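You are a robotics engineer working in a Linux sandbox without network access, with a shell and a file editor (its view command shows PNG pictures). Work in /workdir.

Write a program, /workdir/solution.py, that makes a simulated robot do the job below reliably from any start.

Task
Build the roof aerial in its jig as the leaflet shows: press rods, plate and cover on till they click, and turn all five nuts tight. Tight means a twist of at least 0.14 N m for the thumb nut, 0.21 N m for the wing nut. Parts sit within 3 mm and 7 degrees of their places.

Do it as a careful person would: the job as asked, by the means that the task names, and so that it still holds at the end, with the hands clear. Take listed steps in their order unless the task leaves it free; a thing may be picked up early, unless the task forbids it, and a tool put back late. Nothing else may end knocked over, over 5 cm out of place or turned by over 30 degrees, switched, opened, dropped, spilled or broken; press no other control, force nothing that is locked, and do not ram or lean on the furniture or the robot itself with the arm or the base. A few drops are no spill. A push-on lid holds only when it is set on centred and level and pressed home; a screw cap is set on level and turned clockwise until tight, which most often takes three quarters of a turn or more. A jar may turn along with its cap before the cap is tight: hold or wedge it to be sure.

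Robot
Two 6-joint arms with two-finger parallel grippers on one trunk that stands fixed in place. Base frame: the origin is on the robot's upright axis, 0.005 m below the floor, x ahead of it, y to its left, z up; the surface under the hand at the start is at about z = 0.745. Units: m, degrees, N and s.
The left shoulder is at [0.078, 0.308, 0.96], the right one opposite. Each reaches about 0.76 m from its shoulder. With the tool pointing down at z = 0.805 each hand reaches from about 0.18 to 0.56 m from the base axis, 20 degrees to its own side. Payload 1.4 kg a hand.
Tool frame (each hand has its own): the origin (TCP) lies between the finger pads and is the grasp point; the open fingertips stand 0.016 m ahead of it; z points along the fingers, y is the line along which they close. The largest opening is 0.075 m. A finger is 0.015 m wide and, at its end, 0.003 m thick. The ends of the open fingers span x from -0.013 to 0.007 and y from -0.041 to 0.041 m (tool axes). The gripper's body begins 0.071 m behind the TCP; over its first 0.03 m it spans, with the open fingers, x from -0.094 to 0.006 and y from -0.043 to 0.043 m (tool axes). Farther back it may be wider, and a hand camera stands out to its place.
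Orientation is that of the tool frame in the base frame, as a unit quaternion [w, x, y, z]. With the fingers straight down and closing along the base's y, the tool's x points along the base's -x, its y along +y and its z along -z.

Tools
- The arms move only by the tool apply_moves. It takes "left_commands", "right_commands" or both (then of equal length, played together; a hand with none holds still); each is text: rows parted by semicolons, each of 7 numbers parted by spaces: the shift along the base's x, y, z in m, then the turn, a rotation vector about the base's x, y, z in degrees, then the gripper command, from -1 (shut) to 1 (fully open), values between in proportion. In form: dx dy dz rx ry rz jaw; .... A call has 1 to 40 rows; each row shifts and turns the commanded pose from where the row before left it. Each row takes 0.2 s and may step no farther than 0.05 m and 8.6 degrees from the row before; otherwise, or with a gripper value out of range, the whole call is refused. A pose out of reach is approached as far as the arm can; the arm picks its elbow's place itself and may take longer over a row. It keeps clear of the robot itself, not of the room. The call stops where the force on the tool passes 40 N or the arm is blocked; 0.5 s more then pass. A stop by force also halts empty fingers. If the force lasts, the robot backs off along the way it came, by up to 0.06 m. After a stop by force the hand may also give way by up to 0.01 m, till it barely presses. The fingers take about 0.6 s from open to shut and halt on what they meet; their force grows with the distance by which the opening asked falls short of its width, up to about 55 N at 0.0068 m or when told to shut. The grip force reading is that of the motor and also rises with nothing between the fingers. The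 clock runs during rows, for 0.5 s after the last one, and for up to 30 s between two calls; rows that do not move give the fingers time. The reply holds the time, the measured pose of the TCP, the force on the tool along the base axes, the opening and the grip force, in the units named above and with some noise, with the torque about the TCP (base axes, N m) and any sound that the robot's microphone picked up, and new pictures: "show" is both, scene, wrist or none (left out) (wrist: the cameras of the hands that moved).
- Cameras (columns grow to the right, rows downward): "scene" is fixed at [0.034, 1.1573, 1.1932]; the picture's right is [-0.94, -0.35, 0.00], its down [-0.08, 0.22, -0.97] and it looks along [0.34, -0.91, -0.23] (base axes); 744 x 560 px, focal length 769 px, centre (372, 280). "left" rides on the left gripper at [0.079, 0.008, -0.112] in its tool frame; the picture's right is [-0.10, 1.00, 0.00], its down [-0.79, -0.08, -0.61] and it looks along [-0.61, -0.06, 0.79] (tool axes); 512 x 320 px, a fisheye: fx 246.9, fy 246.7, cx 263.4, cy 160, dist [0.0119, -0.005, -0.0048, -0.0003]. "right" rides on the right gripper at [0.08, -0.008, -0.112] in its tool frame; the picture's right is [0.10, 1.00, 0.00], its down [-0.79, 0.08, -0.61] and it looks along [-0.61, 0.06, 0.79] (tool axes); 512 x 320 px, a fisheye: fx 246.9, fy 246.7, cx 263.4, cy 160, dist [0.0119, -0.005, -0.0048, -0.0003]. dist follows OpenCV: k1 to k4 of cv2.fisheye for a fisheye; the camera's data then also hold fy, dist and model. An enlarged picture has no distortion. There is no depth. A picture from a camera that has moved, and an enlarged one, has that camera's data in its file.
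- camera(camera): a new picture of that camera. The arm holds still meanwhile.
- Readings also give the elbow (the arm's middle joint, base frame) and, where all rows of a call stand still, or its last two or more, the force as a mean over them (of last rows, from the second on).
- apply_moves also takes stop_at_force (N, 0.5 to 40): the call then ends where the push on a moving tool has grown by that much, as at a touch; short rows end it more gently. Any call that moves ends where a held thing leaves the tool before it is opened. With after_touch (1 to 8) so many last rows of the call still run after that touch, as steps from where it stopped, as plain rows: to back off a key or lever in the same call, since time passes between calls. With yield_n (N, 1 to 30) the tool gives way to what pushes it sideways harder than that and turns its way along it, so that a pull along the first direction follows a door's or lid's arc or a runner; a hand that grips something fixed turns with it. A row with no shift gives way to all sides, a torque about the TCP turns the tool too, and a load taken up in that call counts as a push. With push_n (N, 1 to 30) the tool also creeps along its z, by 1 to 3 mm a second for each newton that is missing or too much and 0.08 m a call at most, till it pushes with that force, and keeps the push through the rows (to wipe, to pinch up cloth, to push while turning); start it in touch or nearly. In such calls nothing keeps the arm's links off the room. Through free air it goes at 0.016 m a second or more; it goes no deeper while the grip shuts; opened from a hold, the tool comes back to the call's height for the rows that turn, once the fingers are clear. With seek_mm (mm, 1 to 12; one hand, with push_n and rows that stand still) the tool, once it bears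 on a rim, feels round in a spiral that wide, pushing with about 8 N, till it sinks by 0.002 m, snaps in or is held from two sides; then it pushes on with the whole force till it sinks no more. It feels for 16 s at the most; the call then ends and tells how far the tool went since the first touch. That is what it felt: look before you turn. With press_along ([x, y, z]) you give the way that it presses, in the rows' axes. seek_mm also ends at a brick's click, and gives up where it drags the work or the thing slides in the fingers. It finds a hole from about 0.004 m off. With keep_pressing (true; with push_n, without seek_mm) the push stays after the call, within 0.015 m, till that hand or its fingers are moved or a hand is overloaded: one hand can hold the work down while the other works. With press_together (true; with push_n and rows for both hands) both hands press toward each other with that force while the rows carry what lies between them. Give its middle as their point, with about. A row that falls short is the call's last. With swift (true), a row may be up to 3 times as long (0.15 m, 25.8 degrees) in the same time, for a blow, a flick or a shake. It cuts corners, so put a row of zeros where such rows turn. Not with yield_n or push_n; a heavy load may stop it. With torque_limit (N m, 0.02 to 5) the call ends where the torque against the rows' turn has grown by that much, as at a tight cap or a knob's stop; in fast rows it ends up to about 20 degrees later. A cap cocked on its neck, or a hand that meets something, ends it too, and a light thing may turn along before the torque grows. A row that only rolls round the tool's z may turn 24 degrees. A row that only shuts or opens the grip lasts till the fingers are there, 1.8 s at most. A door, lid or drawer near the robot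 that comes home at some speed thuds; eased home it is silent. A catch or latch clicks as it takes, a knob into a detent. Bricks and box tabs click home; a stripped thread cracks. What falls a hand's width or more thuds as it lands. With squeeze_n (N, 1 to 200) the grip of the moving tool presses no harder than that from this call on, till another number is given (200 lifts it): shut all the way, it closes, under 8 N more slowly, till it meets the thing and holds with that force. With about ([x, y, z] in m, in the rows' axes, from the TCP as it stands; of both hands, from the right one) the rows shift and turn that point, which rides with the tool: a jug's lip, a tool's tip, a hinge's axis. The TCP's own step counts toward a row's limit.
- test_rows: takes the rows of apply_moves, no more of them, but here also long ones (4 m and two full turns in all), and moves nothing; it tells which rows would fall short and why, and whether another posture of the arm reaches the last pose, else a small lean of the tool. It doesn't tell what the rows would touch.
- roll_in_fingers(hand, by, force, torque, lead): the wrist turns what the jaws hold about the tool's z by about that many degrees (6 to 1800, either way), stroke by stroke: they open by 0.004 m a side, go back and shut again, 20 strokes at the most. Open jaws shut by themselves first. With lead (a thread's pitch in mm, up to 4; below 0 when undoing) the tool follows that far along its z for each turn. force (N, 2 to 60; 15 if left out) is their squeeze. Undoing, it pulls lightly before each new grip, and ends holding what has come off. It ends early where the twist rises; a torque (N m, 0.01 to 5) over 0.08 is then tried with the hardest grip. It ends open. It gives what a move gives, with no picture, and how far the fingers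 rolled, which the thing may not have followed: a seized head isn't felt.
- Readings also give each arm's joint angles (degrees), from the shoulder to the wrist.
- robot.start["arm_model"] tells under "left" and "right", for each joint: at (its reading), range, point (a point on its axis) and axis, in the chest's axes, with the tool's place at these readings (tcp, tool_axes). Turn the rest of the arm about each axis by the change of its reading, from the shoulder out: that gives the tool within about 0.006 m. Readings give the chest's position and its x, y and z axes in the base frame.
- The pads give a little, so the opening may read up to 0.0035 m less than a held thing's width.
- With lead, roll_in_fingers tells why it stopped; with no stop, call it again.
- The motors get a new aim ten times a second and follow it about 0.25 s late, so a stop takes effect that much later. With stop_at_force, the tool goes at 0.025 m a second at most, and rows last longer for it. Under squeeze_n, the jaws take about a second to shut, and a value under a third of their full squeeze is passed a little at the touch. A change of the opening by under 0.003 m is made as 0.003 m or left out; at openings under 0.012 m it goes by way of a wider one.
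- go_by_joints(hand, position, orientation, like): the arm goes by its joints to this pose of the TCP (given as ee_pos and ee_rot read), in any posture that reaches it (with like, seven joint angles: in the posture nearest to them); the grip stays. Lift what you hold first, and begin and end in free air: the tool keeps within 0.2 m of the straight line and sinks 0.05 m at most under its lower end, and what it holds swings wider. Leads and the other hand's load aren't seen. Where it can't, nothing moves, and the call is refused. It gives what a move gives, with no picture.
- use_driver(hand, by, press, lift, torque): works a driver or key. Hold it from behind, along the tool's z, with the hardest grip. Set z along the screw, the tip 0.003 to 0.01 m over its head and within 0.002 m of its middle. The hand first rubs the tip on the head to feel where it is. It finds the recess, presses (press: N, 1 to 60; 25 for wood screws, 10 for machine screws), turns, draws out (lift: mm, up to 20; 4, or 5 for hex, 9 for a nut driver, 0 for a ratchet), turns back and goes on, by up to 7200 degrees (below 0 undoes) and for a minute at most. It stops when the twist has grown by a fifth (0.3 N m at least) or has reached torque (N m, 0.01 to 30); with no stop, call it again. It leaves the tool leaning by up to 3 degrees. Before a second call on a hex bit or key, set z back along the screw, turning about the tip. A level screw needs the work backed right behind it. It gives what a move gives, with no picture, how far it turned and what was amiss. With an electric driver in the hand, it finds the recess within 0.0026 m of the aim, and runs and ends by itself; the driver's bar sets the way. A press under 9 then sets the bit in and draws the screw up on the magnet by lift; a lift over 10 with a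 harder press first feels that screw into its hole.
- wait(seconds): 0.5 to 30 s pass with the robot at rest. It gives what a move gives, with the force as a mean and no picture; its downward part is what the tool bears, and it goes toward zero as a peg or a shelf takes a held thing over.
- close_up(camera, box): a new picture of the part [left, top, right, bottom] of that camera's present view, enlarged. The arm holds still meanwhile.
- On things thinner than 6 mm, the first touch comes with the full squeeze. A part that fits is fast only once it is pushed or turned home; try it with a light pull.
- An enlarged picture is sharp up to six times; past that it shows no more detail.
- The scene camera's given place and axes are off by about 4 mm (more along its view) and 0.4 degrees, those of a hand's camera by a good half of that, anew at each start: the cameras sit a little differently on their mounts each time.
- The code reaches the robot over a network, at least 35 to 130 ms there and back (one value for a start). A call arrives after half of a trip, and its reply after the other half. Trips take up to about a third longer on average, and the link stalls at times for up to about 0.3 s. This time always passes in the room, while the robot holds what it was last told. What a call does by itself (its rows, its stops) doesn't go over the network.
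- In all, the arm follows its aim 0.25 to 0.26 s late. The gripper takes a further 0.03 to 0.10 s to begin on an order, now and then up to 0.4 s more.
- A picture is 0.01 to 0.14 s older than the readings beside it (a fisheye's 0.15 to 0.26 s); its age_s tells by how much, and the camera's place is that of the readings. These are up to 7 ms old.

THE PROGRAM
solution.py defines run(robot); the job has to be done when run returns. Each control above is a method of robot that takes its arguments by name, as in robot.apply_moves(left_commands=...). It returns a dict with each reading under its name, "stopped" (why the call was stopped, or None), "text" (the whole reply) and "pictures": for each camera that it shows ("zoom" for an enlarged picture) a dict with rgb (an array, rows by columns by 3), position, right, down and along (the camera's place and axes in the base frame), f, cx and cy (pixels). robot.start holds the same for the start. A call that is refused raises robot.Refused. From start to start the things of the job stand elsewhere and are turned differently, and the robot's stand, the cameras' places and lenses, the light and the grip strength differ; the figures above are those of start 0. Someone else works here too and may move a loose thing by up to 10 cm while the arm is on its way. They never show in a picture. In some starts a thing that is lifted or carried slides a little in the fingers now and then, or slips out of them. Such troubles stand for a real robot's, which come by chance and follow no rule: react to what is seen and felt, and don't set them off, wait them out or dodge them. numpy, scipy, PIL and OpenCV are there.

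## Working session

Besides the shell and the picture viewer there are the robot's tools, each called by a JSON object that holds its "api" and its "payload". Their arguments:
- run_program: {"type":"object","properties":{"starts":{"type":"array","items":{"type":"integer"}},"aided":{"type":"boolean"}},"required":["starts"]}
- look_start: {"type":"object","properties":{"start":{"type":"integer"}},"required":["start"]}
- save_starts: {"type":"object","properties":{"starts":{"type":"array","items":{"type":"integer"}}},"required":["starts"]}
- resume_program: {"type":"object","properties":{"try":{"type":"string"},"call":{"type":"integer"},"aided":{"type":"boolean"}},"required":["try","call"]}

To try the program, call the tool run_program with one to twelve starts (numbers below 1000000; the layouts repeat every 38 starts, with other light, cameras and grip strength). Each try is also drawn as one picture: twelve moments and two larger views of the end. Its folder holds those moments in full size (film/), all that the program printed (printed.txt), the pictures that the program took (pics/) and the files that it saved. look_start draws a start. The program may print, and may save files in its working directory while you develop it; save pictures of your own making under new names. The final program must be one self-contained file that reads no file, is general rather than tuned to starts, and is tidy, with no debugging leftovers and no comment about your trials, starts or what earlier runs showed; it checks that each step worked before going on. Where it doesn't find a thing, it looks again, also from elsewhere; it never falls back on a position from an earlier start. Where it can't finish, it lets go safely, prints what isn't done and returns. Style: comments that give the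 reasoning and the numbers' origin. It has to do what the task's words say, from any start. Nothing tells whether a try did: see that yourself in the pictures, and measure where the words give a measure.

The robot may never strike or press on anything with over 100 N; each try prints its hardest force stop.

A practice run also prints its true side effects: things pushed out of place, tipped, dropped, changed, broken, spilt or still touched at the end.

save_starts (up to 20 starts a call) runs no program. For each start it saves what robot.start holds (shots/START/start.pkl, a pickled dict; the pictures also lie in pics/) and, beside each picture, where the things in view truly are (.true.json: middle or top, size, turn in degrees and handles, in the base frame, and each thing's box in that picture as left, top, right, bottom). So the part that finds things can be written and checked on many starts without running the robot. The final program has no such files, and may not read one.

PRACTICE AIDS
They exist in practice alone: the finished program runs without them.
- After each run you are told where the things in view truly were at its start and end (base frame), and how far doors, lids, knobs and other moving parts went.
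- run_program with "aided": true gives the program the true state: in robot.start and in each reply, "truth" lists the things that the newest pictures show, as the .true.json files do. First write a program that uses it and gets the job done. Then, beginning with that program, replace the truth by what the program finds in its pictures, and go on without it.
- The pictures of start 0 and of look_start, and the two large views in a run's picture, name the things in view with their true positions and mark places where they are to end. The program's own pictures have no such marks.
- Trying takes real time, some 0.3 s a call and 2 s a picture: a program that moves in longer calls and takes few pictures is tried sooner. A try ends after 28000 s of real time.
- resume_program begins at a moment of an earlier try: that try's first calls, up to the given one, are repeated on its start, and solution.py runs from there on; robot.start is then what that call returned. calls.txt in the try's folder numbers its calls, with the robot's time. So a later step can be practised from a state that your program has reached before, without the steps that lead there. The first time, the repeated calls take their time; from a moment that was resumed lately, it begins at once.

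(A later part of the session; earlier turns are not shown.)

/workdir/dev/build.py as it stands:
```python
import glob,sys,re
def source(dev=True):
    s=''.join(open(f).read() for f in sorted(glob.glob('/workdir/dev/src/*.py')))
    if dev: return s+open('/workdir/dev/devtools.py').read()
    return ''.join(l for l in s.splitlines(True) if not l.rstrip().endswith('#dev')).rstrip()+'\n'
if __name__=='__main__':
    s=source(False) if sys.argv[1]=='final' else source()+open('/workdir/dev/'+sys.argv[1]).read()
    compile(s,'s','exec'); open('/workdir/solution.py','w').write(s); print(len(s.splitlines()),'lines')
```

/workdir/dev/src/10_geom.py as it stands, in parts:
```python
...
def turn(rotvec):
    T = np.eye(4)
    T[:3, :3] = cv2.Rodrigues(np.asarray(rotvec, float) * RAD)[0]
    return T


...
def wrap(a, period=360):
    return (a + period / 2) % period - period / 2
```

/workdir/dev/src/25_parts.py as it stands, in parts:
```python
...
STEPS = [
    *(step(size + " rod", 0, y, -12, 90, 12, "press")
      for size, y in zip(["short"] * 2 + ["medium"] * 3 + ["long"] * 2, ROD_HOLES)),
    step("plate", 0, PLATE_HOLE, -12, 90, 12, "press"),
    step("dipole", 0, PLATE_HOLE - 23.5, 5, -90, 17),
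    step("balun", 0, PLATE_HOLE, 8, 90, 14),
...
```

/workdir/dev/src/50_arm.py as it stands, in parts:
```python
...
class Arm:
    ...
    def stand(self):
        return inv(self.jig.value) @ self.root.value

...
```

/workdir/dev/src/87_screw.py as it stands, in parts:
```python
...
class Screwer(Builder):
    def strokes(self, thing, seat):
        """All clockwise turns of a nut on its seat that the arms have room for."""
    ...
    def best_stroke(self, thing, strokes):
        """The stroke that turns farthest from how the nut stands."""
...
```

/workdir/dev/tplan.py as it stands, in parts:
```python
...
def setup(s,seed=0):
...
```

```bash
cd /workdir/dev; cat src/65_bench.py src/25_parts.py
```

```text
# ----------------------------------------------------------------------------
# The bench: what is where, measuring it, and moving about without touching it
# ----------------------------------------------------------------------------

# The leaflet on its stand behind the jig, the window sill above it, and the wall.
BACKDROP = Shape([Solid([(x, y, z) for x, z in ((192, 0), (316, 265), (400, 0)) for y in (-198, 228)]),
                  box((330, 400), 600, (235, 290)), box((400, 450), 600, (0, 600))], spacing=50)
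# The robot's platform and shoulders, in its base frame.
TRUNK = Shape([box((-200, 160), 440, (780, 860))]
              + [tube((60, 300 * s, 860), (60, 300 * s, 1020), 62) for s in SIDES], spacing=50)

# How a loose thing may differ from its last known pose, and a held one from its last hold.
STRAY = [3, 3, 0.2, 0.3, 0.3, 4]
SLIP = [2, 0.7, 2, 2, 5, 2]
# True fits find two thirds or more of their edges; a wrong shape finds little over half.
CONVINCING = 0.62


class Thing:
    def __init__(self, kind, belief):
        self.kind, self.shape = kind, kind.shape
        self.place = Unknown(belief, np.eye(4), about(0, 0))  # in its holder's axes, or the world's
        self.holder = None
        self.known = self.handy = self.fitted = False

    def pose(self):
        return self.holder.pose() @ self.place.value if self.holder else self.place.value

    def middle(self):
        return at(self.pose(), self.shape.middle)

    def level_spread(self, spread):
        """A covariance for its pose, from deviations along and about the world's axes."""
        return covariance(spread, inv(self.pose()) @ shift(*self.middle()))


class Bench:
    def __init__(self, robot):
        self.robot = robot
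        self.belief = Belief(12 + len(STEPS))
        # The jig in the base frame: somewhere on the table ahead, within the arms' reach.
        self.stand = Unknown(self.belief, shift(430, 0, 750), [90, 110, 12, 0.1, 0.1, 12])
        self.heard = []
        self.arms = [Arm(robot, side, self.belief, self.stand, self.heard) for side in ("left", "right")]
        self.fisheye = Lens(robot.start["pictures"]["left"])
        self.kinds = make_kinds()
        self.jig = Thing(Kind("jig", jig_shape(), None, 1, []), self.belief)
        self.jig.known = self.jig.fitted = True
        self.parts = [Thing(self.kinds[step.kind], self.belief) for step in STEPS]
        self.rests = np.empty((0, 3))  # the blocks on which thin parts lay
        self.lost = None  # a part that has just gone missing

    def standing(self, but=None):
        return [t for t in [self.jig, *self.parts] if t.known and not t.holder and t is not but]

    def cloud(self, but=None):
        return np.concatenate([at(t.pose(), t.shape.cloud) for t in self.standing(but)])

    # --- measuring

    def seen_by(self, arm, thing):
        """The thing's pose in the axes of the arm's camera."""
        camera = arm.mount.estimate() if thing.holder else arm.camera()
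        return camera.inverse() @ thing.place.estimate()

    def sight_test(self, arm, but=None, margin=0.3):
        """A function that tells which points, in the camera's axes, nothing hides."""
        camera = arm.pose() @ arm.mount.value
        others = [t for t in self.standing() + [arm.held] if t and t is not but]
        others = [(t.shape, inv(t.pose()) @ camera) for t in others]

        def in_sight(points):
            clear = ~arm.hides(points, 2.2 + margin / 2)
            rays = unit(points)
            for shape, T in others:
                near = norm(np.cross(rays, at(inv(T), shape.middle)), axis=1) < shape.radius + 2 * margin
                near = np.flatnonzero(near & clear)
                if len(near):
                    clear[near] = ~shape.hides(at(T, points[near] - rays[near]), T[:3, 3], margin)
            return clear

        return in_sight

    def close_up(self, arm, points, margin=8):
        """A picture that takes in these points of the world and a margin (mm) round them."""
        points = at(inv(arm.pose() @ arm.mount.value), points)
        uv = self.fisheye.pixels(points)
        size = np.ptp(uv, axis=0).max() + 2 * margin * self.fisheye.f[0] / norm(points, axis=1).mean()
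        # A frame of 86 pixels is enlarged six times, past which it shows no more.
        half = np.clip(size, 86, 230) // 2
        middle = np.clip((uv.min(0) + uv.max(0)) // 2, half, self.fisheye.size - half)
        return arm.snap([*(middle - half), *(middle + half)])

    def measure(self, arm, picture, thing, least=0.4):
        """Fits a thing to a picture and takes the result in; tells whether it was there."""
        def predict():
            return self.seen_by(arm, thing)

        if thing.holder:
            doubt = covariance(SLIP, inv(thing.place.value) @ shift(0, 0, 10))
        else:
            doubt = thing.level_spread(about(0.7, 0.1 if thing is self.jig else 0.7) if thing.fitted else STRAY)
        guess, in_sight = predict(), self.sight_test(arm, thing)
        spread = self.belief.spread(guess) + doubt
        fit = Fit(picture, thing.shape, guess.T, spread, in_sight).best()
        if thing.fitted and fit.score < CONVINCING and fit.length > 80:
            # The arm may be farther from its readings than was thought.
            wider = Fit(picture, thing.shape, guess.T, spread + covariance(about(4, 0)), in_sight).best()
            fit = wider if wider.score > max(CONVINCING, fit.score + 0.08) else fit
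        if fit.score >= least:
            T, noise = fit.reading()
            if thing is self.jig:
                # So slim a thing doesn't show how it is rolled about its length.
                noise = noise + covariance([0, 0, 0, 0, 5, 0], shift(0, 0, BOOM_TOP))
            surprise = self.belief.surprise(guess, T, noise)  #dev
            for share in (0.01, 0.1, 1):
                if self.belief.surprise(guess, T, noise) > 4.5:
                    if thing.fitted:
                        arm.slack.loosen(covariance(about(5, 1)) * share)
                    if thing is not self.jig:
                        thing.place.loosen(doubt * share)
            self.belief.update(predict, T, noise)
        DEV.fit(self, arm, thing, fit, guess, locals().get("surprise"))  #dev
        return fit.score >= least

    def look(self, arm, thing, margin=8):
        picture = self.close_up(arm, at(thing.pose(), thing.shape.corners), margin)
        return self.measure(arm, picture, thing)

    # --- keeping clear

    def reach_cost(self, arm, T):
        """For tool poses: near 0 in the middle of the joints' ranges, infinite at their ends."""
        q = arm.rough_angles(T)
        # The elbow keeps well bent: near straight, a millimetre moves it by degrees.
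        room = np.minimum(q - LOWEST, HIGHEST - q) - [5, 5, 17, 2.5, 2.5, 2.5]
        strain = (STRETCHED - q[..., 2]).clip(0) / 45
        return np.where(room.min(-1) > 0, 0.4 * np.exp(-abs(room) / 8).sum(-1) + strain ** 2, np.inf)

    def clearance(self, T, gap, cloud, floor=0.0):
        """How far the hand at pose T keeps from the points and the floor.

        Its pose is known to a degree or two, so less counts the farther from the fingertips.
        """
        tip = Z * FINGERTIP
        hand = hand_points(gap)
        room = (at(T, hand)[:, 2] - floor - 0.03 * (FINGERTIP - hand[:, 2])).min()
        points = at(inv(T), cloud)
        points = points[(abs(points - [0, 0, -90]) < [130, 80, 130]).all(1)]
        for shape, p in ((FINGER, np.c_[points[:, 0], abs(points[:, 1]) - gap / 2, points[:, 2]]),
                         (PALM, points[points[:, 2] < -35])):
            if len(p):
                room = min(room, (shape.distance(p) - 0.03 * abs(p - tip)[:, 2]).min())
        return room

    def elbow_room(self, arm, T, q):
        """How far the arm keeps from the backdrop and its hand from the robot itself."""
        hand = at(T, hand_points(arm.gap))
        poses = [arm.stand() @ link for link in links(q)]
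        motor = at(poses[3], [[-45, 0, 74]])
        upper = at(inv(poses[1]), hand)
        upper[:, 2] -= upper[:, 2].clip(0, 264)
        return min(BACKDROP.distance(hand).min() - 4, BACKDROP.distance(motor).min() - 55, motor[0, 2] - 50,
                   TRUNK.distance(at(self.stand.value, hand)).min() - 16, norm(upper, axis=1).min() - 55)

    def travel(self, arm, T):
        """Takes the tool to a pose over everything that stands between."""
        for other in self.arms:
            if other is not arm:
                self.park(other)
        self.swing(arm, arm.angles(T).clip(LOWEST, HIGHEST))

    def park(self, arm):
        if abs(arm.goal - arm.aside).max() > 5:
            self.swing(arm, arm.aside)

    def swing(self, arm, end):
        opening = arm.opening
        for _ in range(3):
            arm.regain()
            way, margin = Pathfinder(self, arm, end).way()
            DEV.say("swing", arm.side, len(way), margin)  #dev
            # Where it is tight, the hand goes slowly, and its fingers open only on arrival.
            tight = margin < WIDE_BERTH and not arm.held and abs(opening - arm.gap) > 3
            if tight:
                arm.jaws(min(opening, arm.gap))
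            if arm.swing(*way, speed=np.sqrt(margin / WIDE_BERTH)):
                if tight:
                    arm.jaws(opening)
                return
        raise GiveUp("the arm is stopped on its way")


@functools.lru_cache(64)
def hand_points(gap):
    finger = FINGER.corners + Y * gap / 2
    return np.concatenate([finger, finger * [1, -1, 1], PALM.corners])

# ----------------------------------------------------------------------------
# The kit. Sizes are measured from close pictures of the parts. A part's origin
# is the middle of its underside. The world's axes are the jig's: x across the
# boom and away from the robot, y along it to the left, z up from the mat.
# ----------------------------------------------------------------------------

SIDES = (-1, 1)
BOOM_TOP = 46
ROD_HOLES = [279.6 - 38 * k for k in range(7)]
PLATE_HOLE = -4.1
SHORT_STUD = -142.1
LONG_STUDS = (-194.1, -262.1)
MAT = np.array([175, 468])  # the mat reaches at least this far from the jig's middle
TEAL = np.array([0.48, 0.04])  # its chroma in white light
OFF_MAT = 0.25  # half the way from that to grey

# The leaflet's steps. seat is the part's place, entry how far above that it first
# meets a stud, a rail or the boom, and finish what makes it fast.
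Step = namedtuple("Step", "kind seat entry finish")


def step(kind, x, y, height, yaw, entry, finish=None):
    return Step(kind, shift(x, y, BOOM_TOP + height) @ turn(Z * yaw), entry, finish)


STEPS = [
    *(step(size + " rod", 0, y, -12, 90, 12, "press")
      for size, y in zip(["short"] * 2 + ["medium"] * 3 + ["long"] * 2, ROD_HOLES)),
    step("plate", 0, PLATE_HOLE, -12, 90, 12, "press"),
    step("dipole", 0, PLATE_HOLE - 23.5, 5, -90, 17),
    step("balun", 0, PLATE_HOLE, 8, 90, 14),
    *(step("thumb nut", x, PLATE_HOLE, 11, 0, 11, "screw") for x in (21, -21)),
    step("cover", 0, PLATE_HOLE, 5, 90, 5.4, "press"),
    step("reflector", 0, SHORT_STUD + 22.2, -11.5, -90, 19),
    step("washer", 0, SHORT_STUD, 4, 0, 15),
    step("wing nut", 0, SHORT_STUD, 8, 0, 11, "screw"),
    step("saddle", 0, np.mean(LONG_STUDS), 0, 90, 28),
    step("strap", 0, np.mean(LONG_STUDS), 14, 90, 14),
    *(step("wing nut", 0, y, 17, 0, 11, "screw") for y in LONG_STUDS),
]


def stud(x, y, bottom, top, radius):
    return [tube((x, y, bottom), (x, y, top - 1), radius, weight=0.5),
            tube((x, y, top - 1), (x, y, top), radius, radius - 0.8, weight=0.7)]


def jig_shape():
    top = BOOM_TOP
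    solids = [box(9, (-277.7, 288.6), (top - 1, top)), box(9, (-277.7, 288.6), (28, top - 1), weight=0.15),
              box(9, (-57.2, -43.2), (top, top + 5), bevel=0.5),
              *stud(0, SHORT_STUD, top, top + 19, 3)]
    for y in LONG_STUDS:
        solids += stud(0, y, top, top + 28, 3)
    for cap in ((-281.7, -277.7), (288.6, 292.6)):
        solids.append(box(9, cap, (28, top + 0.3), bevel=0.5))
    # The boom has half a millimetre of play in the wooden stops and cradles.
    for stop in ((-293, -282), (293.3, 304.3)):
        solids.append(box(16, stop, (0, 40), bevel=0.3, weight=0.3))
    for y in (222.4, -142.2):
        solids.append(box(9.5, (y - 7, y + 7), (0, 28), weight=0.3))
        solids += [box((9.5 * s, 24 * s), (y - 7, y + 7), (0, 42), bevel=0.3, weight=0.3) for s in SIDES]
    return Shape(solids, [hole((0, y, top), 3) for y in ROD_HOLES + [PLATE_HOLE]], spacing=2)


def rod_shape(half):
    solids = [box(8, 13.8, (12, 26), bevel=1), tube((0, 0, 6), (0, 0, 12), 2.5, weight=0.3),
              tube((0, 8 - half, 19.5), (0, half - 8, 19.5), 4, weight=0.15)]
    for s in SIDES:
        solids += [box(8, (9.3 * s, 13.8 * s), (0, 12), bevel=0.5),
                   tube((0, (half - 7.7) * s, 19.5), (0, half * s, 19.5), 4.2, bevel=0.5)]
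    return Shape(solids)


def plate_shape():
    solids = [box(25, 46, (12, 17), bevel=0.7)]
    for s in SIDES:
        solids += [box((18.8 * s, 21.2 * s), 42, (17, 22.4), bevel=0.7, weight=0.4),
                   box(20, (9.3 * s, 13.8 * s), (0, 12), weight=0),
                   *stud(0, 21 * s, 17, 34, 2.5)]
    return Shape(solids)


def dipole_shape():
    solids = [tube((23, -103, 6.5), (23, 103, 6.5), 3.5, weight=0.2)]
    for s in SIDES:
        bend = [(23.2 * np.cos(a), (103 + 23.2 * np.sin(a)) * s, 6.5) for a in np.linspace(0, np.pi, 7)]
        path = bend + [(-23.5, 38 * s, 6.5)]
        solids += [tube(a, b, 3.5, weight=0.2) for a, b in zip(path, path[1:])]
        solids.append(box((-31.7, -15.3), (12 * s, 40 * s), (0, 3)))
    return Shape(solids, [hole((-23.5, 21 * s, 3), 3) for s in SIDES])


def balun_shape():
    return Shape([box(12, 31, (0, 3)), box(8, 5.7, (3, 14), bevel=2, weight=0.3)],
                 [hole((0, 21 * s, 3), 3) for s in SIDES])


def thumb_nut_shape():
    return Shape([tube((0, 0, 7), (0, 0, 16), 11.2, bevel=0.7), tube((0, 0, 0), (0, 0, 7), 7.4)],
                 [hole((0, 0, 16), 2.5)], spacing=1)


def cover_shape():
    return Shape([box(25, 46, (0, 30), bevel=0.7)])


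def reflector_shape():
    solids = [box((-34.3, 35.8), 13.9, (11.5, 15.3)), box((-28.3, -16.3), 8.5, (15.3, 111.5), bevel=0.7)]
    solids += [box((-34.3, -4.1), (9.3 * s, 13.9 * s), (0, 11.5), weight=0.3) for s in SIDES]
    solids += [tube((-22.4, -135, z), (-22.4, 135, z), 2.5, weight=0.3) for z in (36.4, 70.5, 104.6)]
    return Shape(solids, [hole((22.2, 0, 15.3), 3.6)])


def washer_shape():
    return Shape([tube((0, 0, 0), (0, 0, 4), 11.6)], [hole((0, 0, 4), 3.3)], spacing=1)


def wing_nut_shape():
    wing = [(5, 0.7), (16.3, 9.3), (16.3, 19), (11, 19), (5, 8.3)]
    solids = [Solid([(x * s, y, z) for x, z in wing for y in (-1.5, 1.5)]) for s in SIDES]
    return Shape(solids + [tube((0, 0, 0), (0, 0, 9.3), 6.7)],
                 [hole((0, 0, 9.3), 3.1, weight=1), hole((0, 0, 0), 3.1, axis=-Z, weight=1)], spacing=1)


def mirrored_profile(points):
    return [Solid([(x * s, y, z) for x, z in points for y in (-12, 12)]) for s in SIDES]


def saddle_shape():
    return Shape(mirrored_profile([(0, 0), (0, 3.5), (14, 13.7), (46, 13.7), (46, 0)]),
                 [hole((34 * s, 0, 13.7), 3.5) for s in SIDES])


def strap_shape():
    return Shape(mirrored_profile([(0, 14.5), (0, 17.5), (15.2, 3), (15.2, 0)])
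                 + mirrored_profile([(15.2, 0), (15.2, 3), (46, 3), (46, 0)]),
                 [hole((34 * s, 0, 3), 3.5) for s in SIDES])
```

```bash
cd /workdir/dev; cat off.py tplan.py ed.py v.sh; cat src/67_path.py; cat /tmp/a.txt /tmp/b.txt
```

```text
import os
os.environ['OPENBLAS_NUM_THREADS']='1'
import build,glob,json
open('/tmp/dev_%d.py'%os.getpid(),'w').write(build.source())
exec(compile(build.source(),'/tmp/dev_%d.py'%os.getpid(),'exec'))
from types import SimpleNamespace as NS
_k=[]
_mk=make_kinds
def make_kinds():
    if not _k: _k.append(_mk())
    return _k[0]
def offline(s,cls=None):
    st=pickle.load(open(f'/workdir/shots/{s}/start.pkl','rb'))
    tr=list({(t['name'],tuple(t['centre'])):t for f in glob.glob(f'/workdir/shots/{s}/pics/*.true.json') for t in json.load(open(f))['things']}.values())
    b=(cls or Bench)(NS(start=st)); J=truth_jig(tr); b.stand.value=J
    for k,T in truth_poses(b.kinds,tr,J):
        t=next(t for t in b.parts if t.kind is k and not t.known); t.known=True; t.place.value=k.grounded(T) if abs(at(T,k.shape.corners)[:,2].min())<1.5 else T
    return b
def loaded(f):
    f=glob.glob('/workdir/runs/'+f)[0]; b=Job(NS(start=pickle.load(open('/workdir/shots/0/start.pkl','rb')))); DEV.load(b,f); return b
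from off import *
class Sim(Job):
    def pick(b,t,m): b.moves.append('%s:%s%.0f/%.0f'%(t.kind.name[:2],m.arm.side[0],angle((t.pose()@m.grip.T)[:3,2],-Z),angle((m.target@m.grip.T)[:3,2],-Z))+('' if m.final else '>'+'!'*int(m.grip.cost>1.4)+'(%.0f,%.0f)'%tuple(m.target[:2,3]))); b.rests=np.r_[b.rests,at(t.pose(),t.shape.cloud[::5])] if t.kind.propped else b.rests
    def set_down(b,t,R):
        tilt=angle(R[:3,2],Z); t.place.value=t.kind.grounded(turn_about(R[:3,3],unit(np.cross(R[:3,2],Z))*tilt)@R) if tilt<30 else R
def setup(s,seed=0):
    b=offline(s,Sim); b.moves=[]; rng=np.random.default_rng(s+1000*seed)
    try:
        o=offline(s+38 if s<38 else s-38)
        for u in o.parts:
            if u.known and all(norm(u.middle()-t.middle())>8 for t in b.parts if t.known):
                t=next(t for t in b.parts if t.kind is u.kind and not t.known); t.known=True; t.place.value=u.place.value
    except StopIteration: pass
    for t in b.parts:
        while not t.known:
            n=t.kind.name
            P=shift(rng.uniform(-165,140),rng.uniform(-135,-35) if n=='wing nut' else rng.uniform(-10,100),0)@turn(Z*rng.uniform(0,360))@t.kind.rests[n=='wing nut']
            if KDTree(b.cloud()[:,:2]).query(at(P,t.shape.cloud)[:,:2])[0].min()>2: t.known=True; t.place.value=P
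    return b
def simulate(s,seed=0):
    b=setup(s,seed); t0=time.time(); bad=[]
    for i,st in enumerate(STEPS):
        n=len(b.moves); b.make_room(STEPS[i:]); b.moves[n:]=[m+'@%d'%i for m in b.moves[n:]]
        try: t,_=b.fetch(st)
        except (GiveUp,Mishap) as e: t=b.loose(st)[0]; bad.append((i,t.kind.name,t.middle().round(),str(e)[:7]))
        t.place.value=st.seat; t.fitted=True
    print('START',s,b.stand.value[:2,3].round(),'%.0fs'%(time.time()-t0),'moves',len(b.moves)-1,'BAD' if bad else '',bad); print('    ',' '.join(m for m in b.moves if '>' in m or m=='||' or max(map(int,m[4:].split('/')))>35),flush=True)
if __name__=='__main__':
    DEV.out=open('/tmp/plan_%s.txt'%sys.argv[1],'w')
    for s in map(int,sys.argv[1:]): simulate(s)
def sub(f,a,b,n=1):
    import glob
    f=(glob.glob('/workdir/dev/src/'+f+'*') or ['/workdir/dev/'+f])[0]
    s=open(f).read(); assert s.count(a)==n,(f,a,s.count(a)); open(f,'w').write(s.replace(a,b))
def between(f,a,b,new):
    import glob
    f=(glob.glob('/workdir/dev/src/'+f+'*') or ['/workdir/dev/'+f])[0]
    s=open(f).read(); assert s.count(a)==1,(f,a,s.count(a)); i=s.index(a); j=s.index(b,i+1) if b else len(s); open(f,'w').write(s[:i]+new+s[j:])
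#!/bin/bash
# v.sh RUN [extra exclude]: condensed log
grep -v "blob\|  fit \|swing\|\] part \|fingers \(left\|right\)\|rough jig\|   lift${2:+\\|$2}" /workdir/runs/$1/out.txt | sed 's/ M \[[^]]*\]//; s/  */ /g' | cut -c1-200

WIDE_BERTH = 22  # mm of room for a swing at full speed, in which the soft arm cuts corners
SWEEP = np.array([8, 8, 5, 4, 3, 2])  # about how many mm a degree of each joint moves the hand


class Pathfinder:
    """Finds joint angles by way of which an arm gets to others without touching anything."""

    def __init__(self, bench, arm, end):
        self.bench, self.arm, self.start, self.end = bench, arm, arm.goal, end
        self.cloud = bench.cloud()[::2]

    def room(self, q, margin):
        """How far the arm, its hand and what that holds keep from everything."""
        arm, T = self.arm, self.arm.pose(q)
        gap = arm.gap if arm.held else (max if margin == WIDE_BERTH else min)(arm.gap, arm.opening)
        room = min(self.bench.clearance(T, gap, self.cloud), 2 * self.bench.elbow_room(arm, T, q) + 12)
        if arm.held:
            P, shape = T @ arm.held.place.value, arm.held.shape
            near = self.cloud[norm(self.cloud - at(P, shape.middle), axis=1) < shape.radius + margin]
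            room = min(at(P, shape.corners)[:, 2].min(), shape.distance(at(inv(P), near)).min(initial=room))
        return room

    def leg_test(self, margin):
        """A function that tells whether a leg keeps a margin; near the way's ends, less will do."""
        def palm(q):
            return at(self.arm.pose(q), PALM.corners[::4])

        ends = [(palm(q), min(self.room(q, margin), 2) - 3) for q in (self.start, self.end)]

        def need(q):
            here = palm(q)
            return min(margin, *(least + norm(here - end, axis=1).mean() * margin / 65 for end, least in ends))

        def is_clear(a, b):
            steps = np.linspace(b, a, int(abs(b - a) @ SWEEP / (margin + 5)) + 2, endpoint=False)
            return all(self.room(q, margin) >= need(q) for k in (0, 2, 1, 3) for q in steps[k::4])

        return is_clear

    def angles(self, T):
        return self.arm.angles(T).clip(LOWEST + [3, 3, 17, 3, 3, 3], HIGHEST - 3)

    def raised(self, q, height):
        T = self.arm.pose(q)
        inward = (self.arm.stand() - T)[:3, 3] * [1, 1, 0]
        lift = Z + unit(inward) * np.clip((norm(inward) - 330) / 500, -0.3, 0.5)
        return self.angles(shift(*lift * (height - T[2, 3])) @ T) if height > T[2, 3] + 5 else q

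    def overhead(self, is_clear):
        """Yields the straight way and those up, over and down, as far as they are clear."""
        start, end = self.start, self.end
        ways = [[end]]
        for height in (100, 130, 160, 200, 250, 300):
            a, b = self.raised(start, height), self.raised(end, height)
            ways += [[self.raised((start + end) / 2, height), end], [a, b, end],
                     [a, self.raised((a + b) / 2, height + 20), b, end]]
        for way in ways:
            way = [q for q, last in zip(way, [start, *way]) if q is not last]
            if all(map(is_clear, [start, *way], way)):
                yield way

    def winding(self, is_clear):
        """Yields the ways that come of growing trees of random legs from both ends till they meet."""
        random = np.random.default_rng(0)
        trees = [[self.start]], [[self.end]]
        for k in range(1500):
            own, other = trees[k % 2], trees[1 - k % 2]
            branch = own[random.integers(len(own), size=2).max()]
            T = self.arm.pose(branch[-1] + (HOME - branch[-1]) * random.uniform(0, 0.15, 6))
            q = self.angles(shift(*random.normal(Z * 20, 25)) @ T @ turn(random.normal(0, 8, 3)))
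            if is_clear(branch[-1], q):
                own.append(branch + [q])
                meeting = min(other[-8:], key=lambda stops: abs(stops[-1] - q) @ SWEEP * random.uniform(1, 2))
                if is_clear(q, meeting[-1]):
                    stops = (own[-1] + meeting[::-1])[::-1 if k % 2 else 1]
                    kept = [0]
                    while kept[-1] < len(stops) - 1:
                        kept.append(next((n for n in range(len(stops) - 1, kept[-1] + 1, -1)
                                          if is_clear(stops[kept[-1]], stops[n])), kept[-1] + 1))
                    yield [stops[n] for n in kept[1:]]

    def way(self):
        """The stops on a clear way, and the margin that it keeps."""
        for margin, ways in ((WIDE_BERTH, self.overhead), (10, self.overhead), (10, self.winding),
                             (4, self.overhead), (3, self.winding)):
            for way in ways(self.leg_test(margin)):
                return way, margin
        raise GiveUp("no clear way for the arm")

START 10 [414. -84.] 39s moves 30  []
     th:r0/0>(-135,72)@4 th:r0/0>(-145,142)@4 co:r20/20>(65,-248)@4 me:l25/48>(-45,432) wi:r2/2>(-110,24)@5 wi:r22/22>(-75,-267)@6 lo:l19/38>(-55,-28) wi:r2/2>(-150,-406)@7 wi:r28/40>(65,-268) wi:r18/50>(-125,232) wi:r18/50>(-85,-258)
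```

```bash
cd /workdir/dev; cat > t29.py <<'E'
from tplan import *
for s in map(int,sys.argv[1:]):
    b=setup(s)
    for t,st in zip(b.parts,STEPS): t.place.value=st.seat; t.fitted=True
    print('start',s,b.stand.value[:2,3].round())
    for i in (15,18,19):
        S=list(b.strokes(b.parts[i],STEPS[i].seat)); out=[]
        for yaw in range(0,180,10):
            b.parts[i].place.value=STEPS[i].seat@turn(Z*yaw)
            if S: k=b.best_stroke(b.parts[i],S); out.append('%s%s%d(%d)'%(k.arm.side[0],'T' if k.grip.width>30 else 'h',k.length,abs(wrap(k.yaw-yaw,180))))
        print('  ',i,' '.join(out))
E
python t29.py 0 4 6 8 10 15; cat /tmp/a.txt /tmp/b.txt
```

```text
start 0 [ 486. -135.]
   15 rT60(10) rT60(0) rT50(10) rT60(10) rT70(10) rT80(10) rT80(0) rT80(10) rh70(10) rh80(10) rh80(0) rh80(10) rh60(10) rh70(10) rh80(10) rh80(0) rh80(10) rh80(20)
   18 rT210(10) rT220(10) rT220(0) rT220(10) rh160(0) rh170(10) rh180(10) rh190(10) rh200(10) rh210(10) rh220(10) rh220(0) rh220(10) rh220(20) rT170(10) rT180(10) rT190(10) rT200(10)
   19 rT230(10) rT240(10) rT240(0) rT240(10) rh180(10) rh190(10) rh200(10) rh210(10) rh220(10) rh230(10) rh240(10) rh240(0) rh240(10) rh240(20) rT190(10) rT200(10) rT210(10) rT220(10)
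start 4 [ 364. -112.]
   15 rT30(10) rT40(10) rT50(10) rT60(10) rT70(10) rT80(10) rT80(0) rT90(0) rT90(10) rh30(10) rh40(10) rh50(10) rh60(10) rh70(10) rh80(10) rh80(0) rh80(10) rh80(20)
   18 rT210(10) rT220(10) rT220(0) rT220(10) rh160(10) rh170(10) rh180(10) rh190(10) rh200(10) rh210(10) rh220(10) rh220(0) rh220(10) rh220(20) rT170(10) rT180(10) rT190(10) rT200(10)
   19 rT240(10) rT250(10) rT250(0) rT250(10) rh190(10) rh200(10) rh210(10) rh220(10) rh230(10) rh240(10) rh250(10) rh250(0) rh250(10) rh250(20) rT200(10) rT210(10) rT220(10) rT230(10)
start 6 [529. -79.]
   15 rT50(0) rT40(10) rT50(10) rT50(0) rT50(10) rh40(10) rh50(10) rh60(10) rh70(10) rh70(0) rh70(10) rh50(10) rh50(0) rh50(10) rh50(20) rT30(10) rT40(10) rT50(10)
   18 rT210(10) rT220(10) rT220(0) rT220(10) rh160(10) rh170(10) rh180(10) rh190(10) rh200(10) rh210(10) rh220(10) rh220(0) rh220(10) rh220(20) rT170(10) rT180(10) rT190(10) rT200(10)
   19 rT220(10) rT220(0) rT220(10) rh160(10) rh170(10) rh180(10) rh190(10) rh200(10) rh210(10) rh220(10) rh220(0) rh220(10) rh220(20) rT170(10) rT180(10) rT190(10) rT200(10) rT210(10)
start 8 [ 521. -102.]
   15 rT60(10) rT70(10) rT70(0) rT60(10) rT60(10) rT70(10) rT70(0) rT70(10) rh70(10) rh80(10) rh90(10) rh90(0) rh90(10) rh60(10) rh70(10) rh70(0) rh70(10) rh70(20)
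   18 rT200(10) rT210(10) rT220(10) rT220(0) rT220(10) rh170(10) rh170(0) rh180(10) rh190(10) rh200(10) rh210(10) rh220(10) rh220(0) rh220(10) rh220(20) rT170(10) rT180(10) rT190(10)
   19 rT220(10) rT230(10) rT230(0) rT230(10) rh170(10) rh180(10) rh190(10) rh200(10) rh210(10) rh220(10) rh230(10) rh230(0) rh230(10) rh230(20) rT180(10) rT190(10) rT200(10) rT210(10)
start 10 [414. -84.]
   15 rT60(10) rT60(0) rT50(10) rT60(10) rT70(10) rT80(10) rT80(0) rT90(0) rT90(10) rh80(10) rh80(0) rh80(10) rh60(10) rh70(10) rh80(10) rh80(0) rh80(10) rh80(20)
   18 rT210(10) rT220(10) rT220(0) rT220(10) rh160(0) rh170(10) rh180(10) rh190(10) rh200(10) rh210(10) rh220(10) rh220(0) rh220(10) rh220(20) rT170(10) rT180(10) rT190(10) rT200(10)
   19 rT230(10) rT240(10) rT240(0) rT240(10) rh180(10) rh190(10) rh200(10) rh210(10) rh220(10) rh230(10) rh240(10) rh240(0) rh240(10) rh240(20) rT190(10) rT200(10) rT210(10) rT220(10)
start 15 [509.  24.]
   15 rT60(10) rT70(10) rT70(0) rT70(10) rT50(10) rT50(0) rT50(10) rh60(10) rh70(10) rh80(10) rh90(10) rh90(0) rh90(10) rh90(20) rh40(10) rT30(10) rT40(10) rT50(10)
   18 rT190(10) rT200(10) rT210(10) rT220(10) rT220(0) rT220(10) rh160(0) rh170(10) rh180(10) rh190(10) rh200(10) rh210(10) rh220(10) rh220(0) rh220(10) rh220(20) rT170(10) rT180(10)
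   19 rT210(10) rT220(10) rT230(10) rT230(0) rT230(10) rh170(10) rh180(10) rh190(10) rh200(10) rh210(10) rh220(10) rh230(10) rh230(0) rh230(10) rh230(20) rT180(10) rT190(10) rT200(10)
START 0 [ 486. -135.] 60s moves 31  []
     ba:l42/42>!(-135,82)@0 sh:l35/35>!(-118,421) sh:l40/38>(-105,412) th:r0/0>(-95,-98)@2 me:l10/68>(-115,432) th:r10/10>!(-85,-258)@5 co:r0/0>(-125,-198)@5 wi:r24/44>!(-135,182)@6 wi:r23/23>!(-140,-270)@7 wi:r12/12>(-137,-393)@7 wi:r28/40>(-65,-408) wi:r28/40>(-145,-398)
START 10 [414. -84.] 39s moves 30  []
     th:r0/0>(-135,72)@4 th:r0/0>(-145,142)@4 co:r20/20>(65,-248)@4 me:l25/48>(-45,432) wi:r2/2>(-110,24)@5 wi:r22/22>(-75,-267)@6 lo:l19/38>(-55,-28) wi:r2/2>(-150,-406)@7 wi:r28/40>(65,-268) wi:r18/50>(-125,232) wi:r18/50>(-85,-258)
```

```bash
cd /workdir/dev; cat src/60_sight.py src/75_survey.py; sed -n 40,92p src/40_belief.py
```

```text
# ----------------------------------------------------------------------------
# Fitting a shape's edges to a picture
# ----------------------------------------------------------------------------

class Fit:
    """A shape's pose T in a camera's axes, moved till its edges meet the picture's.

    spread is the covariance of the first guess. in_sight tells which points (camera
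    axes) nothing hides. score is the share of the visible edges that were found.
    """

    def __init__(self, picture, shape, T, spread, in_sight):
        self.picture, self.shape, self.in_sight = picture, shape, in_sight
        self.guess, self.T, self.spread = T, T, spread
        self.stiffness = np.linalg.inv(spread)
        self.score = self.length = 0.0

    def edges(self, border=3, rough=False):
        points, tangents, weights = self.shape.outline(inv(self.T)[:3, 3])
        keep = np.flatnonzero(self.picture.shows(at(self.T, points), border))
        if not rough:
            keep = keep[self.in_sight(at(self.T, points[keep]))]
        self.length, self.share = weights[keep].sum(), weights[keep].sum() / weights.sum()
        return points[keep], tangents[keep], weights[keep]

    def strain(self):
        away = as_six(inv(self.guess) @ self.T)
        return away @ self.stiffness @ away

    def shifted(self, count=1, rough=False):
        """Copies slid to where the edges match best within the spread, the best first."""
        points, tangents, weights = self.edges(-20, rough)
        if self.length < 8:
            return []
        uv, normals, _ = self.picture.trace(self.T, points, tangents)
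        middle = np.average(points, 0, weights)
        _, ways, slopes = self.picture.trace(self.T, np.array([middle] * 2), self.T[:2, :3])
        slope = np.linalg.solve(ways, slopes)
        scatter = slope @ self.spread @ slope.T
        far = min(3 * np.sqrt(np.linalg.eigvalsh(scatter)[1]) + 4, 200)
        size = np.sqrt(np.var(uv, 0).sum())
        step = 2 if size < 30 and far < 70 else 4 if size < 90 or far < 50 else 8
        reach = int(far / step) + 1
        scores = self.picture.shift_scores(uv, normals, weights / (self.length + 5), step, reach)
        moves = (np.indices(scores.shape)[::-1].transpose(1, 2, 0) - reach) * step
        scores = scores - 0.005 * ((moves @ np.linalg.inv(scatter + 4 * np.eye(2))) * moves).sum(2)
        peaks = np.argwhere(scores >= cv2.dilate(scores, np.ones((5, 5))))
        copies = []
        for peak in sorted(map(tuple, peaks), key=lambda p: -scores[p])[:count]:
            other = copy.copy(self)
            other.T = self.T @ nudge(self.spread @ slope.T @ np.linalg.solve(scatter, moves[peak]))
            other.score, other.blur = scores[peak], step
            copies.append(other)
        return copies

    def refine(self):
        blur = 1.5 * self.blur
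        while True:
            points, tangents, weights = self.edges()
            if self.length < 8:
                self.score = 0.0
                return self
            uv, normals, slopes = self.picture.trace(self.T, points, tangents)
            offsets, clear = self.picture.edges_near(uv, normals, int(3 * blur + 2))
            away, step = as_six(inv(self.guess) @ self.T), np.zeros(6)
            for _ in range(6):
                # Each sample is drawn to the edges near it, the more the clearer and nearer.
                misses = offsets - (slopes @ step)[:, None]
                pull = clear * np.exp(-0.5 * (misses / blur) ** 2)
                total = pull.sum(1) + 1e-9
                found = weights * total / (total + 0.15)
                # Errors along an edge go together, so 10 mm of it count as one reading.
                trust = found / blur ** 2 / 10
                self.information = slopes.T @ (slopes * trust[:, None])
                self.pull = slopes.T @ (trust * (pull * misses).sum(1) / total)
                step += np.linalg.solve(self.information + self.stiffness,
                                        self.pull - self.stiffness @ (away + step))
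            self.T = self.T @ nudge(step)
            self.score = found.sum() / (self.length + 5)
            if blur < 1.3:
                return self
            blur = max(blur * 0.6, 1.2)

    def best(self):
        """The best fit from several starts, also turned about the least known axis."""
        variances, axes = np.linalg.eigh(self.spread[3:, 3:])
        sigma = np.sqrt(variances[2])
        way = self.spread[:, 3:] @ axes[:, 2] / variances[2]
        # A step of turn moves the shape's rim by about ten pixels.
        radius = min(self.shape.radius * self.picture.f[0] / norm(self.T[:3, 3]), 300)
        step = 10 / radius / RAD
        count = min(round(2.5 * sigma / step), 6)
        starts = []
        for k in range(-count, count + 1):
            self.T = self.guess @ nudge(way * k * step)
            starts += self.shifted(2)
        starts.sort(key=lambda fit: 0.004 * fit.strain() - fit.score)
        fits = [fit.refine() for fit in starts[:3]]
        return max(fits, key=lambda fit: fit.score - 0.004 * fit.strain(), default=self)

    def reading(self):
        """The pose by the picture alone, and its covariance."""
        noise = np.linalg.inv(self.information + np.diag(about(50, 50) ** -2.0))
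        T = self.T @ nudge((noise @ self.pull).clip(-3, 3))
        # The models are true to 0.1 mm or so, which tells most on a small thing's distance.
        eye = inv(self.T)[:3, 3] - self.shape.middle
        depth = eye * 0.1 / min(self.shape.radius, 60)
        noise += covariance(about(0.1, 0.15 / min(self.shape.radius, 60) / RAD))
        noise[:3, :3] += np.outer(depth, depth)
        return T, noise


# ----------------------------------------------------------------------------
# Finding the jig and the parts
# ----------------------------------------------------------------------------

# Places on the mat to look at, in rounds: the later ones see round the boom's other side.
LOOKOUTS = [[(x * s, y) for y, s in ((130, 1), (390, -1), (-110, 1), (-370, -1)) for x in (-115, 0, 115)],
            [(x, y) for y in (450, 260, 60, -60, -240, -420) for x in (-150, -50, 50, 170)]]


class Surveyor(Bench):
    def wide_view(self, arm):
        """A whole picture. It also gives the mat's colour, against which all others are judged."""
        picture = arm.snap()
        chroma = picture.chroma[::3, ::3].reshape(-1, 2)
        for _ in range(4):
            near = chroma[norm(chroma - arm.mat, axis=1) < 0.2]
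            if len(near) > 200:
                arm.mat = np.median(near, 0)
        return picture

    def find_fingers(self, arm):
        """Measures how the camera sits on the hand, from the open fingers against the mat."""
        def predict():
            return arm.mount.estimate().inverse()

        for s in SIDES:
            shape = Shape([Solid((piece.points + Y * WIDEST / 2) * [1, s, 1]) for piece in FINGER.solids[:2]])
            picture = self.close_up(arm, [at(arm.pose(), [0, s * WIDEST / 2, 0])])
            fit = Fit(picture, shape, predict().T, self.belief.spread(predict()),
                      lambda points: points[:, 2] > 0).best()
            DEV.show(fit, "fingers")  #dev
            if fit.score > 0.4:
                T, noise = fit.reading()
                self.belief.update(predict, T, noise + covariance(about(0.1, 2), shift(0, s * WIDEST / 2, 10)))
            DEV.say("fingers", arm.side, fit.score, as_six(inv(arm.given_mount) @ arm.mount.value))  #dev

    def rough_jig(self, arm, picture):
        """The jig's pose that best explains which pixels show mat, and the share that it explains."""
        pixels = np.mgrid[0:picture.size[0]:5, 0:picture.size[1]:5].reshape(2, -1).T
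        rays = picture.rays(pixels)
        free = picture.shows(rays) & ~arm.hides(rays * 400, 5)
        rays, (u, v) = rays[free], pixels[free].T
        teal = norm(picture.chroma[v, u] - arm.mat, axis=1) < OFF_MAT
        guess = self.seen_by(arm, self.jig)
        root = np.linalg.cholesky(self.belief.spread(guess))

        def agreement(draw):
            camera = inv(guess.T @ nudge(root @ draw))
            ways = rays @ camera[:3, :3].T
            (x, y, _), (bx, by, _) = ((camera[:3, 3] + ways * (z - camera[2, 3]) / ways[:, 2:].clip(None, -0.01)).T
                                      for z in (0, BOOM_TOP - 5))
            # The mat's outline, less the leaflet and the boom.
            mat = (abs(x - 86) < 264) & (abs(y - 5) < 477) & ((x < 196) | (abs(y - 12) > 216))
            return np.mean(teal == (mat & ((abs(bx) > 11) | (abs(by - 5) > 298))))

        # Draws poses at random, then again and again round the best tenth of them.
        random = np.random.default_rng(0)
        draws = random.normal(size=(3000, 6))
        for _ in range(20):
            best = np.array(sorted(draws, key=lambda d: 0.0005 * d @ d - agreement(d))[:50])
            draws = random.multivariate_normal(best.mean(0), 1.4 * np.cov(best.T), 500)
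        return guess.T @ nudge(root @ best.mean(0)), agreement(best[0]) * (teal.mean() > 0.2)

    def sight_jig(self, arm, near, reach=150):
        """Measures the stretch of the jig nearest to a point."""
        y = np.clip(near[1], reach - 300, 300 - reach)
        picture = self.close_up(arm, [(0, y - reach, BOOM_TOP), (0, y + reach, BOOM_TOP)])
        return self.measure(arm, picture, self.jig)

    def find_jig(self):
        for arm in self.arms:
            arm.swing(arm.aside)
        for arm in self.arms:
            # Postures with the hand high over the table's middle, then its sides.
            for heading in (-30, -5, -50):
                arm.swing(np.array([heading * arm.sign, 14, 78, 84, 0, -heading * arm.sign]))
                picture = self.wide_view(arm)
                T, share = self.rough_jig(arm, picture)
                fit = Fit(picture, self.jig.shape, T, covariance([7, 11, 8, 2, 3, 1]),
                          self.sight_test(arm, self.jig)).best()
                DEV.show(fit, "roughjig")  #dev
                DEV.say("rough jig", arm.side, share, fit.score, as_six(inv(T) @ fit.T))  #dev
                if share > 0.8 and fit.score > 0.45:
                    self.belief.update(lambda: self.seen_by(arm, self.jig), fit.T,
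                                       covariance([2, 2, 3, 1, 6, 0.5], shift(0, 0, BOOM_TOP)))
                    if self.sight_jig(arm, Y * 150 * arm.sign):
                        break
            else:
                raise GiveUp("the jig isn't to be seen")
            self.find_fingers(arm)
            arm.swing(arm.aside)

    def aim_camera(self, point, distance, arms=None):
        """Takes the handier arm's camera to see a point from above; returns that arm, if any."""
        options = []
        for arm, lean, side, twist in itertools.product(arms or self.arms, range(-10, 41, 5), (0, -15, 15), (0, 0.5, 1)):
            # The middle of what the fingers leave in view lies 17 degrees off the tool's axis.
            T = (shift(*point) @ turn(Z * twist * bearing(point - arm.stand()[:3, 3])) @ turn(X * side)
                 @ turn(Y * (180 - lean)) @ shift(*-arm.given_mount[:3, 3] - at(turn(Y * -17), Z * distance)))
            cost = self.reach_cost(arm, T) + (abs(lean + 5) + abs(side) + 10 * twist) / 100
            options.append((cost - 0.3 * (point[1] * arm.sign > 0), arm, T))
        cloud = self.cloud()
        for cost, arm, T in sorted(options, key=lambda option: option[0]):
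            if (np.isfinite(cost) and self.elbow_room(arm, T, arm.rough_angles(T)) > 15
                    and self.clearance(T, WIDEST, cloud) > 25):
                arm.opening = WIDEST
                self.travel(arm, T)
                return arm

    def blobs(self, arm, picture, near):
        """Points on whatever stands out from the mat and is no known thing, each with its blob's radius."""
        pitch = 2.5
        ground = np.mgrid[-195:260:pitch, -480:540:pitch, 8:9][..., 0].transpose(1, 2, 0)
        seen = at(inv(arm.pose() @ arm.mount.value), ground)
        clear = picture.shows(seen) & (norm((ground - near)[..., :2], axis=2) < 270)
        clear[clear] = self.sight_test(arm, margin=4)(seen[clear]) & (BACKDROP.distance(ground[clear]) > 14)
        tint = sample(picture.chroma, picture.pixels(seen)) - arm.mat

        def thick(mask, cells):
            return cv2.morphologyEx(np.uint8(mask), cv2.MORPH_OPEN, np.ones((cells, cells), np.uint8)) > 0

        def pieces(mask):
            count, labels, stats, _ = cv2.connectedComponentsWithStats(np.uint8(mask & clear))
            for k in sorted(range(1, count), key=lambda k: -stats[k, 4]):
                if stats[k, 4] * pitch ** 2 > 45:
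                    (x, y), radius = cv2.minEnclosingCircle(np.float32(ground[labels == k][:, :2]))
                    yield np.array([x, y, 8]), radius, labels == k

        # A rod's clip also shows by its colour where the rod has rolled off the mat.
        for colour in (RED, YELLOW, BLUE):
            for middle, _, _ in pieces(thick(has_colour(tint, colour), 3)):
                yield middle, 0
        other = (ground[..., 0] > -MAT[0]) & (abs(ground[..., 1]) < MAT[1]) & (norm(tint, axis=2) > OFF_MAT)
        DEV.masks(sample(picture.rgb, picture.pixels(seen)), [(0, has_colour(tint, c)) for c in (RED, YELLOW, BLUE)] + [(0, other)], clear)  #dev
        for middle, radius, mask in pieces(other):
            for core, _, _ in pieces(thick(mask, 7)):
                yield core, radius
            yield middle, radius

    def recognise(self, arm, picture, kind, middle, scatter, but=None, anyhow=False):
        """The best fit, if any, of a kind of part near a point, however it is turned and whichever way up.

        Unless anyhow, it lies flat on the mat or, if it is a thin one, on blocks.
        """
        camera = arm.pose() @ arm.mount.value
        in_sight = self.sight_test(arm, but)
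        height, *doubt = (3, 8, 12, 12) if anyhow else (6, 5, 1.5, 1.5) if kind.propped else (0, 0.3, 1, 1)
        step = np.clip(6 / kind.shape.radius / RAD, 4, 15)
        blind = self.belief.spread(arm.camera().inverse())
        starts = []
        for rest, order in kind.postures:
            centre = at(rest, kind.shape.middle)
            sight = middle - camera[:3, 3]
            place = camera[:3, 3] + sight * (min(centre[2], 20) + height - camera[2, 3]) / sight[2]
            for yaw in np.arange(0, 360 / order, step):
                P = shift(*place[:2], height) @ turn(Z * yaw) @ shift(*-centre[:2]) @ rest
                spread = covariance([scatter, scatter, *doubt, step], inv(rest) @ shift(*centre))
                fit = Fit(picture, kind.shape, inv(camera) @ P, spread + covariance(blind, inv(P)), in_sight)
                fit.kind, fit.place, fit.doubt = kind, P, spread
                starts += fit.shifted(rough=True)
        fits = [fit.refine() for fit in sorted(starts, key=lambda fit: -fit.score)[:3 * len(kind.postures) + 1]]
        for fit in fits:
            fit.score *= min(1, fit.share / 0.6) * self.colour_match(arm, fit)
            # A neighbour that looks alike isn't taken for it.
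            middle = at(camera @ fit.T, kind.shape.middle)
            fit.score *= all(norm(middle - other.middle()) > 12 for other in self.standing(but))
        return sorted(fits, key=lambda fit: -fit.score)[:1]

    def colour_match(self, arm, fit):
        """1 if no mat shows through the fitted shape and its main body has no other kind's colour."""
        def tints(points):
            points = at(fit.T, points)
            points = np.r_[points[:1], points[fit.picture.shows(points) & fit.in_sight(points)]]
            return sample(fit.picture.chroma, fit.picture.pixels(points[None]))[0] - arm.mat

        solid = np.mean(norm(tints(fit.shape.cloud), axis=1) > OFF_MAT * 0.7)
        body = tints(fit.shape.solids[0].surface(2))
        shares = {colour: has_colour(body, colour).mean() for colour in (RED, YELLOW, BLUE)}
        # Glare whitens brass and plastic alike, so only a wrong colour counts against a fit.
        wrong = max(share for colour, share in shares.items() if colour != fit.kind.colour)
        fit.note = int(solid * 100), int(wrong * 100)  #dev
        return min(1, solid / 0.55) * min(1, 1.2 - 0.5 * wrong)

    def adopt(self, arm, thing, fit):
        thing.known, thing.holder = True, None
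        thing.place.reset(fit.place, fit.doubt)
        self.belief.update(lambda: self.seen_by(arm, thing), *fit.reading())

    def missing(self):
        return {t.kind: t for t in self.parts if not t.known}

    def inspect(self, arm, near, anyhow=False):
        """Tries the missing parts on each blob round a point."""
        wide, tried = self.wide_view(arm), []
        while self.missing():
            for middle, radius in self.blobs(arm, wide, near):
                if norm((middle - near)[:2]) > 190 or any(
                        norm(middle - before) < 8 and (size or not radius) for before, size in tried):
                    continue
                tried.append((middle, radius))
                kinds = [k for k in self.kinds.values() if (k.shape.radius < 2.2 * radius + 12 if radius else k.is_rod)]
                if not set(kinds) & set(self.missing()):
                    continue
                picture = self.close_up(arm, [middle], min(max(k.shape.radius for k in kinds), 1.3 * radius or 80) + 12)
                loose = anyhow or middle[1] > MAT[1]
                # Of the shapes that fit, the one that explains the most edge is taken. Kinds that
                # aren't missing join in, so that one of them isn't mistaken for another.
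                fits = []
                for kind in sorted(kinds, key=lambda k: k not in self.missing()):
                    if kind in self.missing() or any(f.score > CONVINCING for f in fits):
                        fits += self.recognise(arm, picture, kind, middle, 4 + kind.shape.radius / 8, anyhow=loose)
                fit = max(fits, key=lambda f: (f.score - 0.55) * f.length, default=None)
                DEV.blob(middle, radius, None, fits, fit)  #dev
                if fit and fit.score > CONVINCING and fit.kind in self.missing():
                    self.adopt(arm, self.missing()[fit.kind], fit)
                    break
            else:
                return

    def search(self, kind=None, near=None):
        """Looks for all missing parts, or one of a kind: first round a point, then all over the mat."""
        def count():
            return sum(t.known for t in self.parts if t.kind is kind)

        before = count()
        rounds = [[np.array([x, y, 0.0]) for x, y in points] for points in LOOKOUTS]
        if near is not None:
            rounds = [[near * [1, 1, 0]]] * 2 + [sorted(points, key=lambda p: norm(p - near)) for points in rounds]
        for k, points in enumerate(rounds):
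            for point in points:
                arm = self.missing() and count() == before and self.aim_camera(point, 280 if k % 2 else 320)
                if arm:
                    self.sight_jig(arm, point)
                    self.inspect(arm, point, anyhow=k % 2)

        """Starts afresh from a value, or from an Estimate with all its ties."""
        P = self.belief.P
        self.value, J = (value.T, value.J) if isinstance(value, Estimate) else (value, 0 * self.J)
        P[self.rows] = J @ P
        P[:, self.rows] = P @ J.T
        self.loosen(spread)

    def loosen(self, spread):
        self.belief.P[self.rows, self.rows] += covariance(spread)

    def fade(self, keep, spread):
        """Lets a small pose forget its past, at a steady overall spread."""
        self.reset(Estimate(nudge(keep * as_six(self.value)), keep * self.J),
                   covariance(spread) * (1 - keep ** 2))


def covariance(spread, axes=None):
    """From six standard deviations, given in the axes of a pose if need be."""
    C = np.diag(np.square(spread, dtype=float)) if np.ndim(spread) == 1 else spread
    return C if axes is None else carry(axes) @ C @ carry(axes).T


def about(mm, degrees):
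    return np.repeat([mm, degrees], 3)


class Belief:
    def __init__(self, size):
        self.P = np.zeros((6 * size, 6 * size))
        self.unknowns = []

    def spread(self, estimate):
        return estimate.J @ self.P @ estimate.J.T

    def surprise(self, estimate, measured, noise):
        """By how many standard deviations a measured pose differs."""
        miss = as_six(inv(estimate.T) @ measured)
        return np.sqrt(miss @ np.linalg.solve(self.spread(estimate) + noise, miss))

    def update(self, predict, measured, noise):
        """Takes in a measured pose; in rounds, as the first errors are some degrees."""
        total = np.zeros(len(self.P))
        for _ in range(3):
            estimate = predict()
            gain = self.P @ estimate.J.T @ np.linalg.inv(self.spread(estimate) + noise)
            step = gain @ (as_six(inv(estimate.T) @ measured) + estimate.J @ total) - total
            total += step
            for u in self.unknowns:
                u.value = u.value @ nudge(step[u.rows]) if u.value.ndim == 2 else u.value + step[u.rows]
        self.P -= gain @ (estimate.J @ self.P)
        self.P[:] = (self.P + self.P.T) / 2
```

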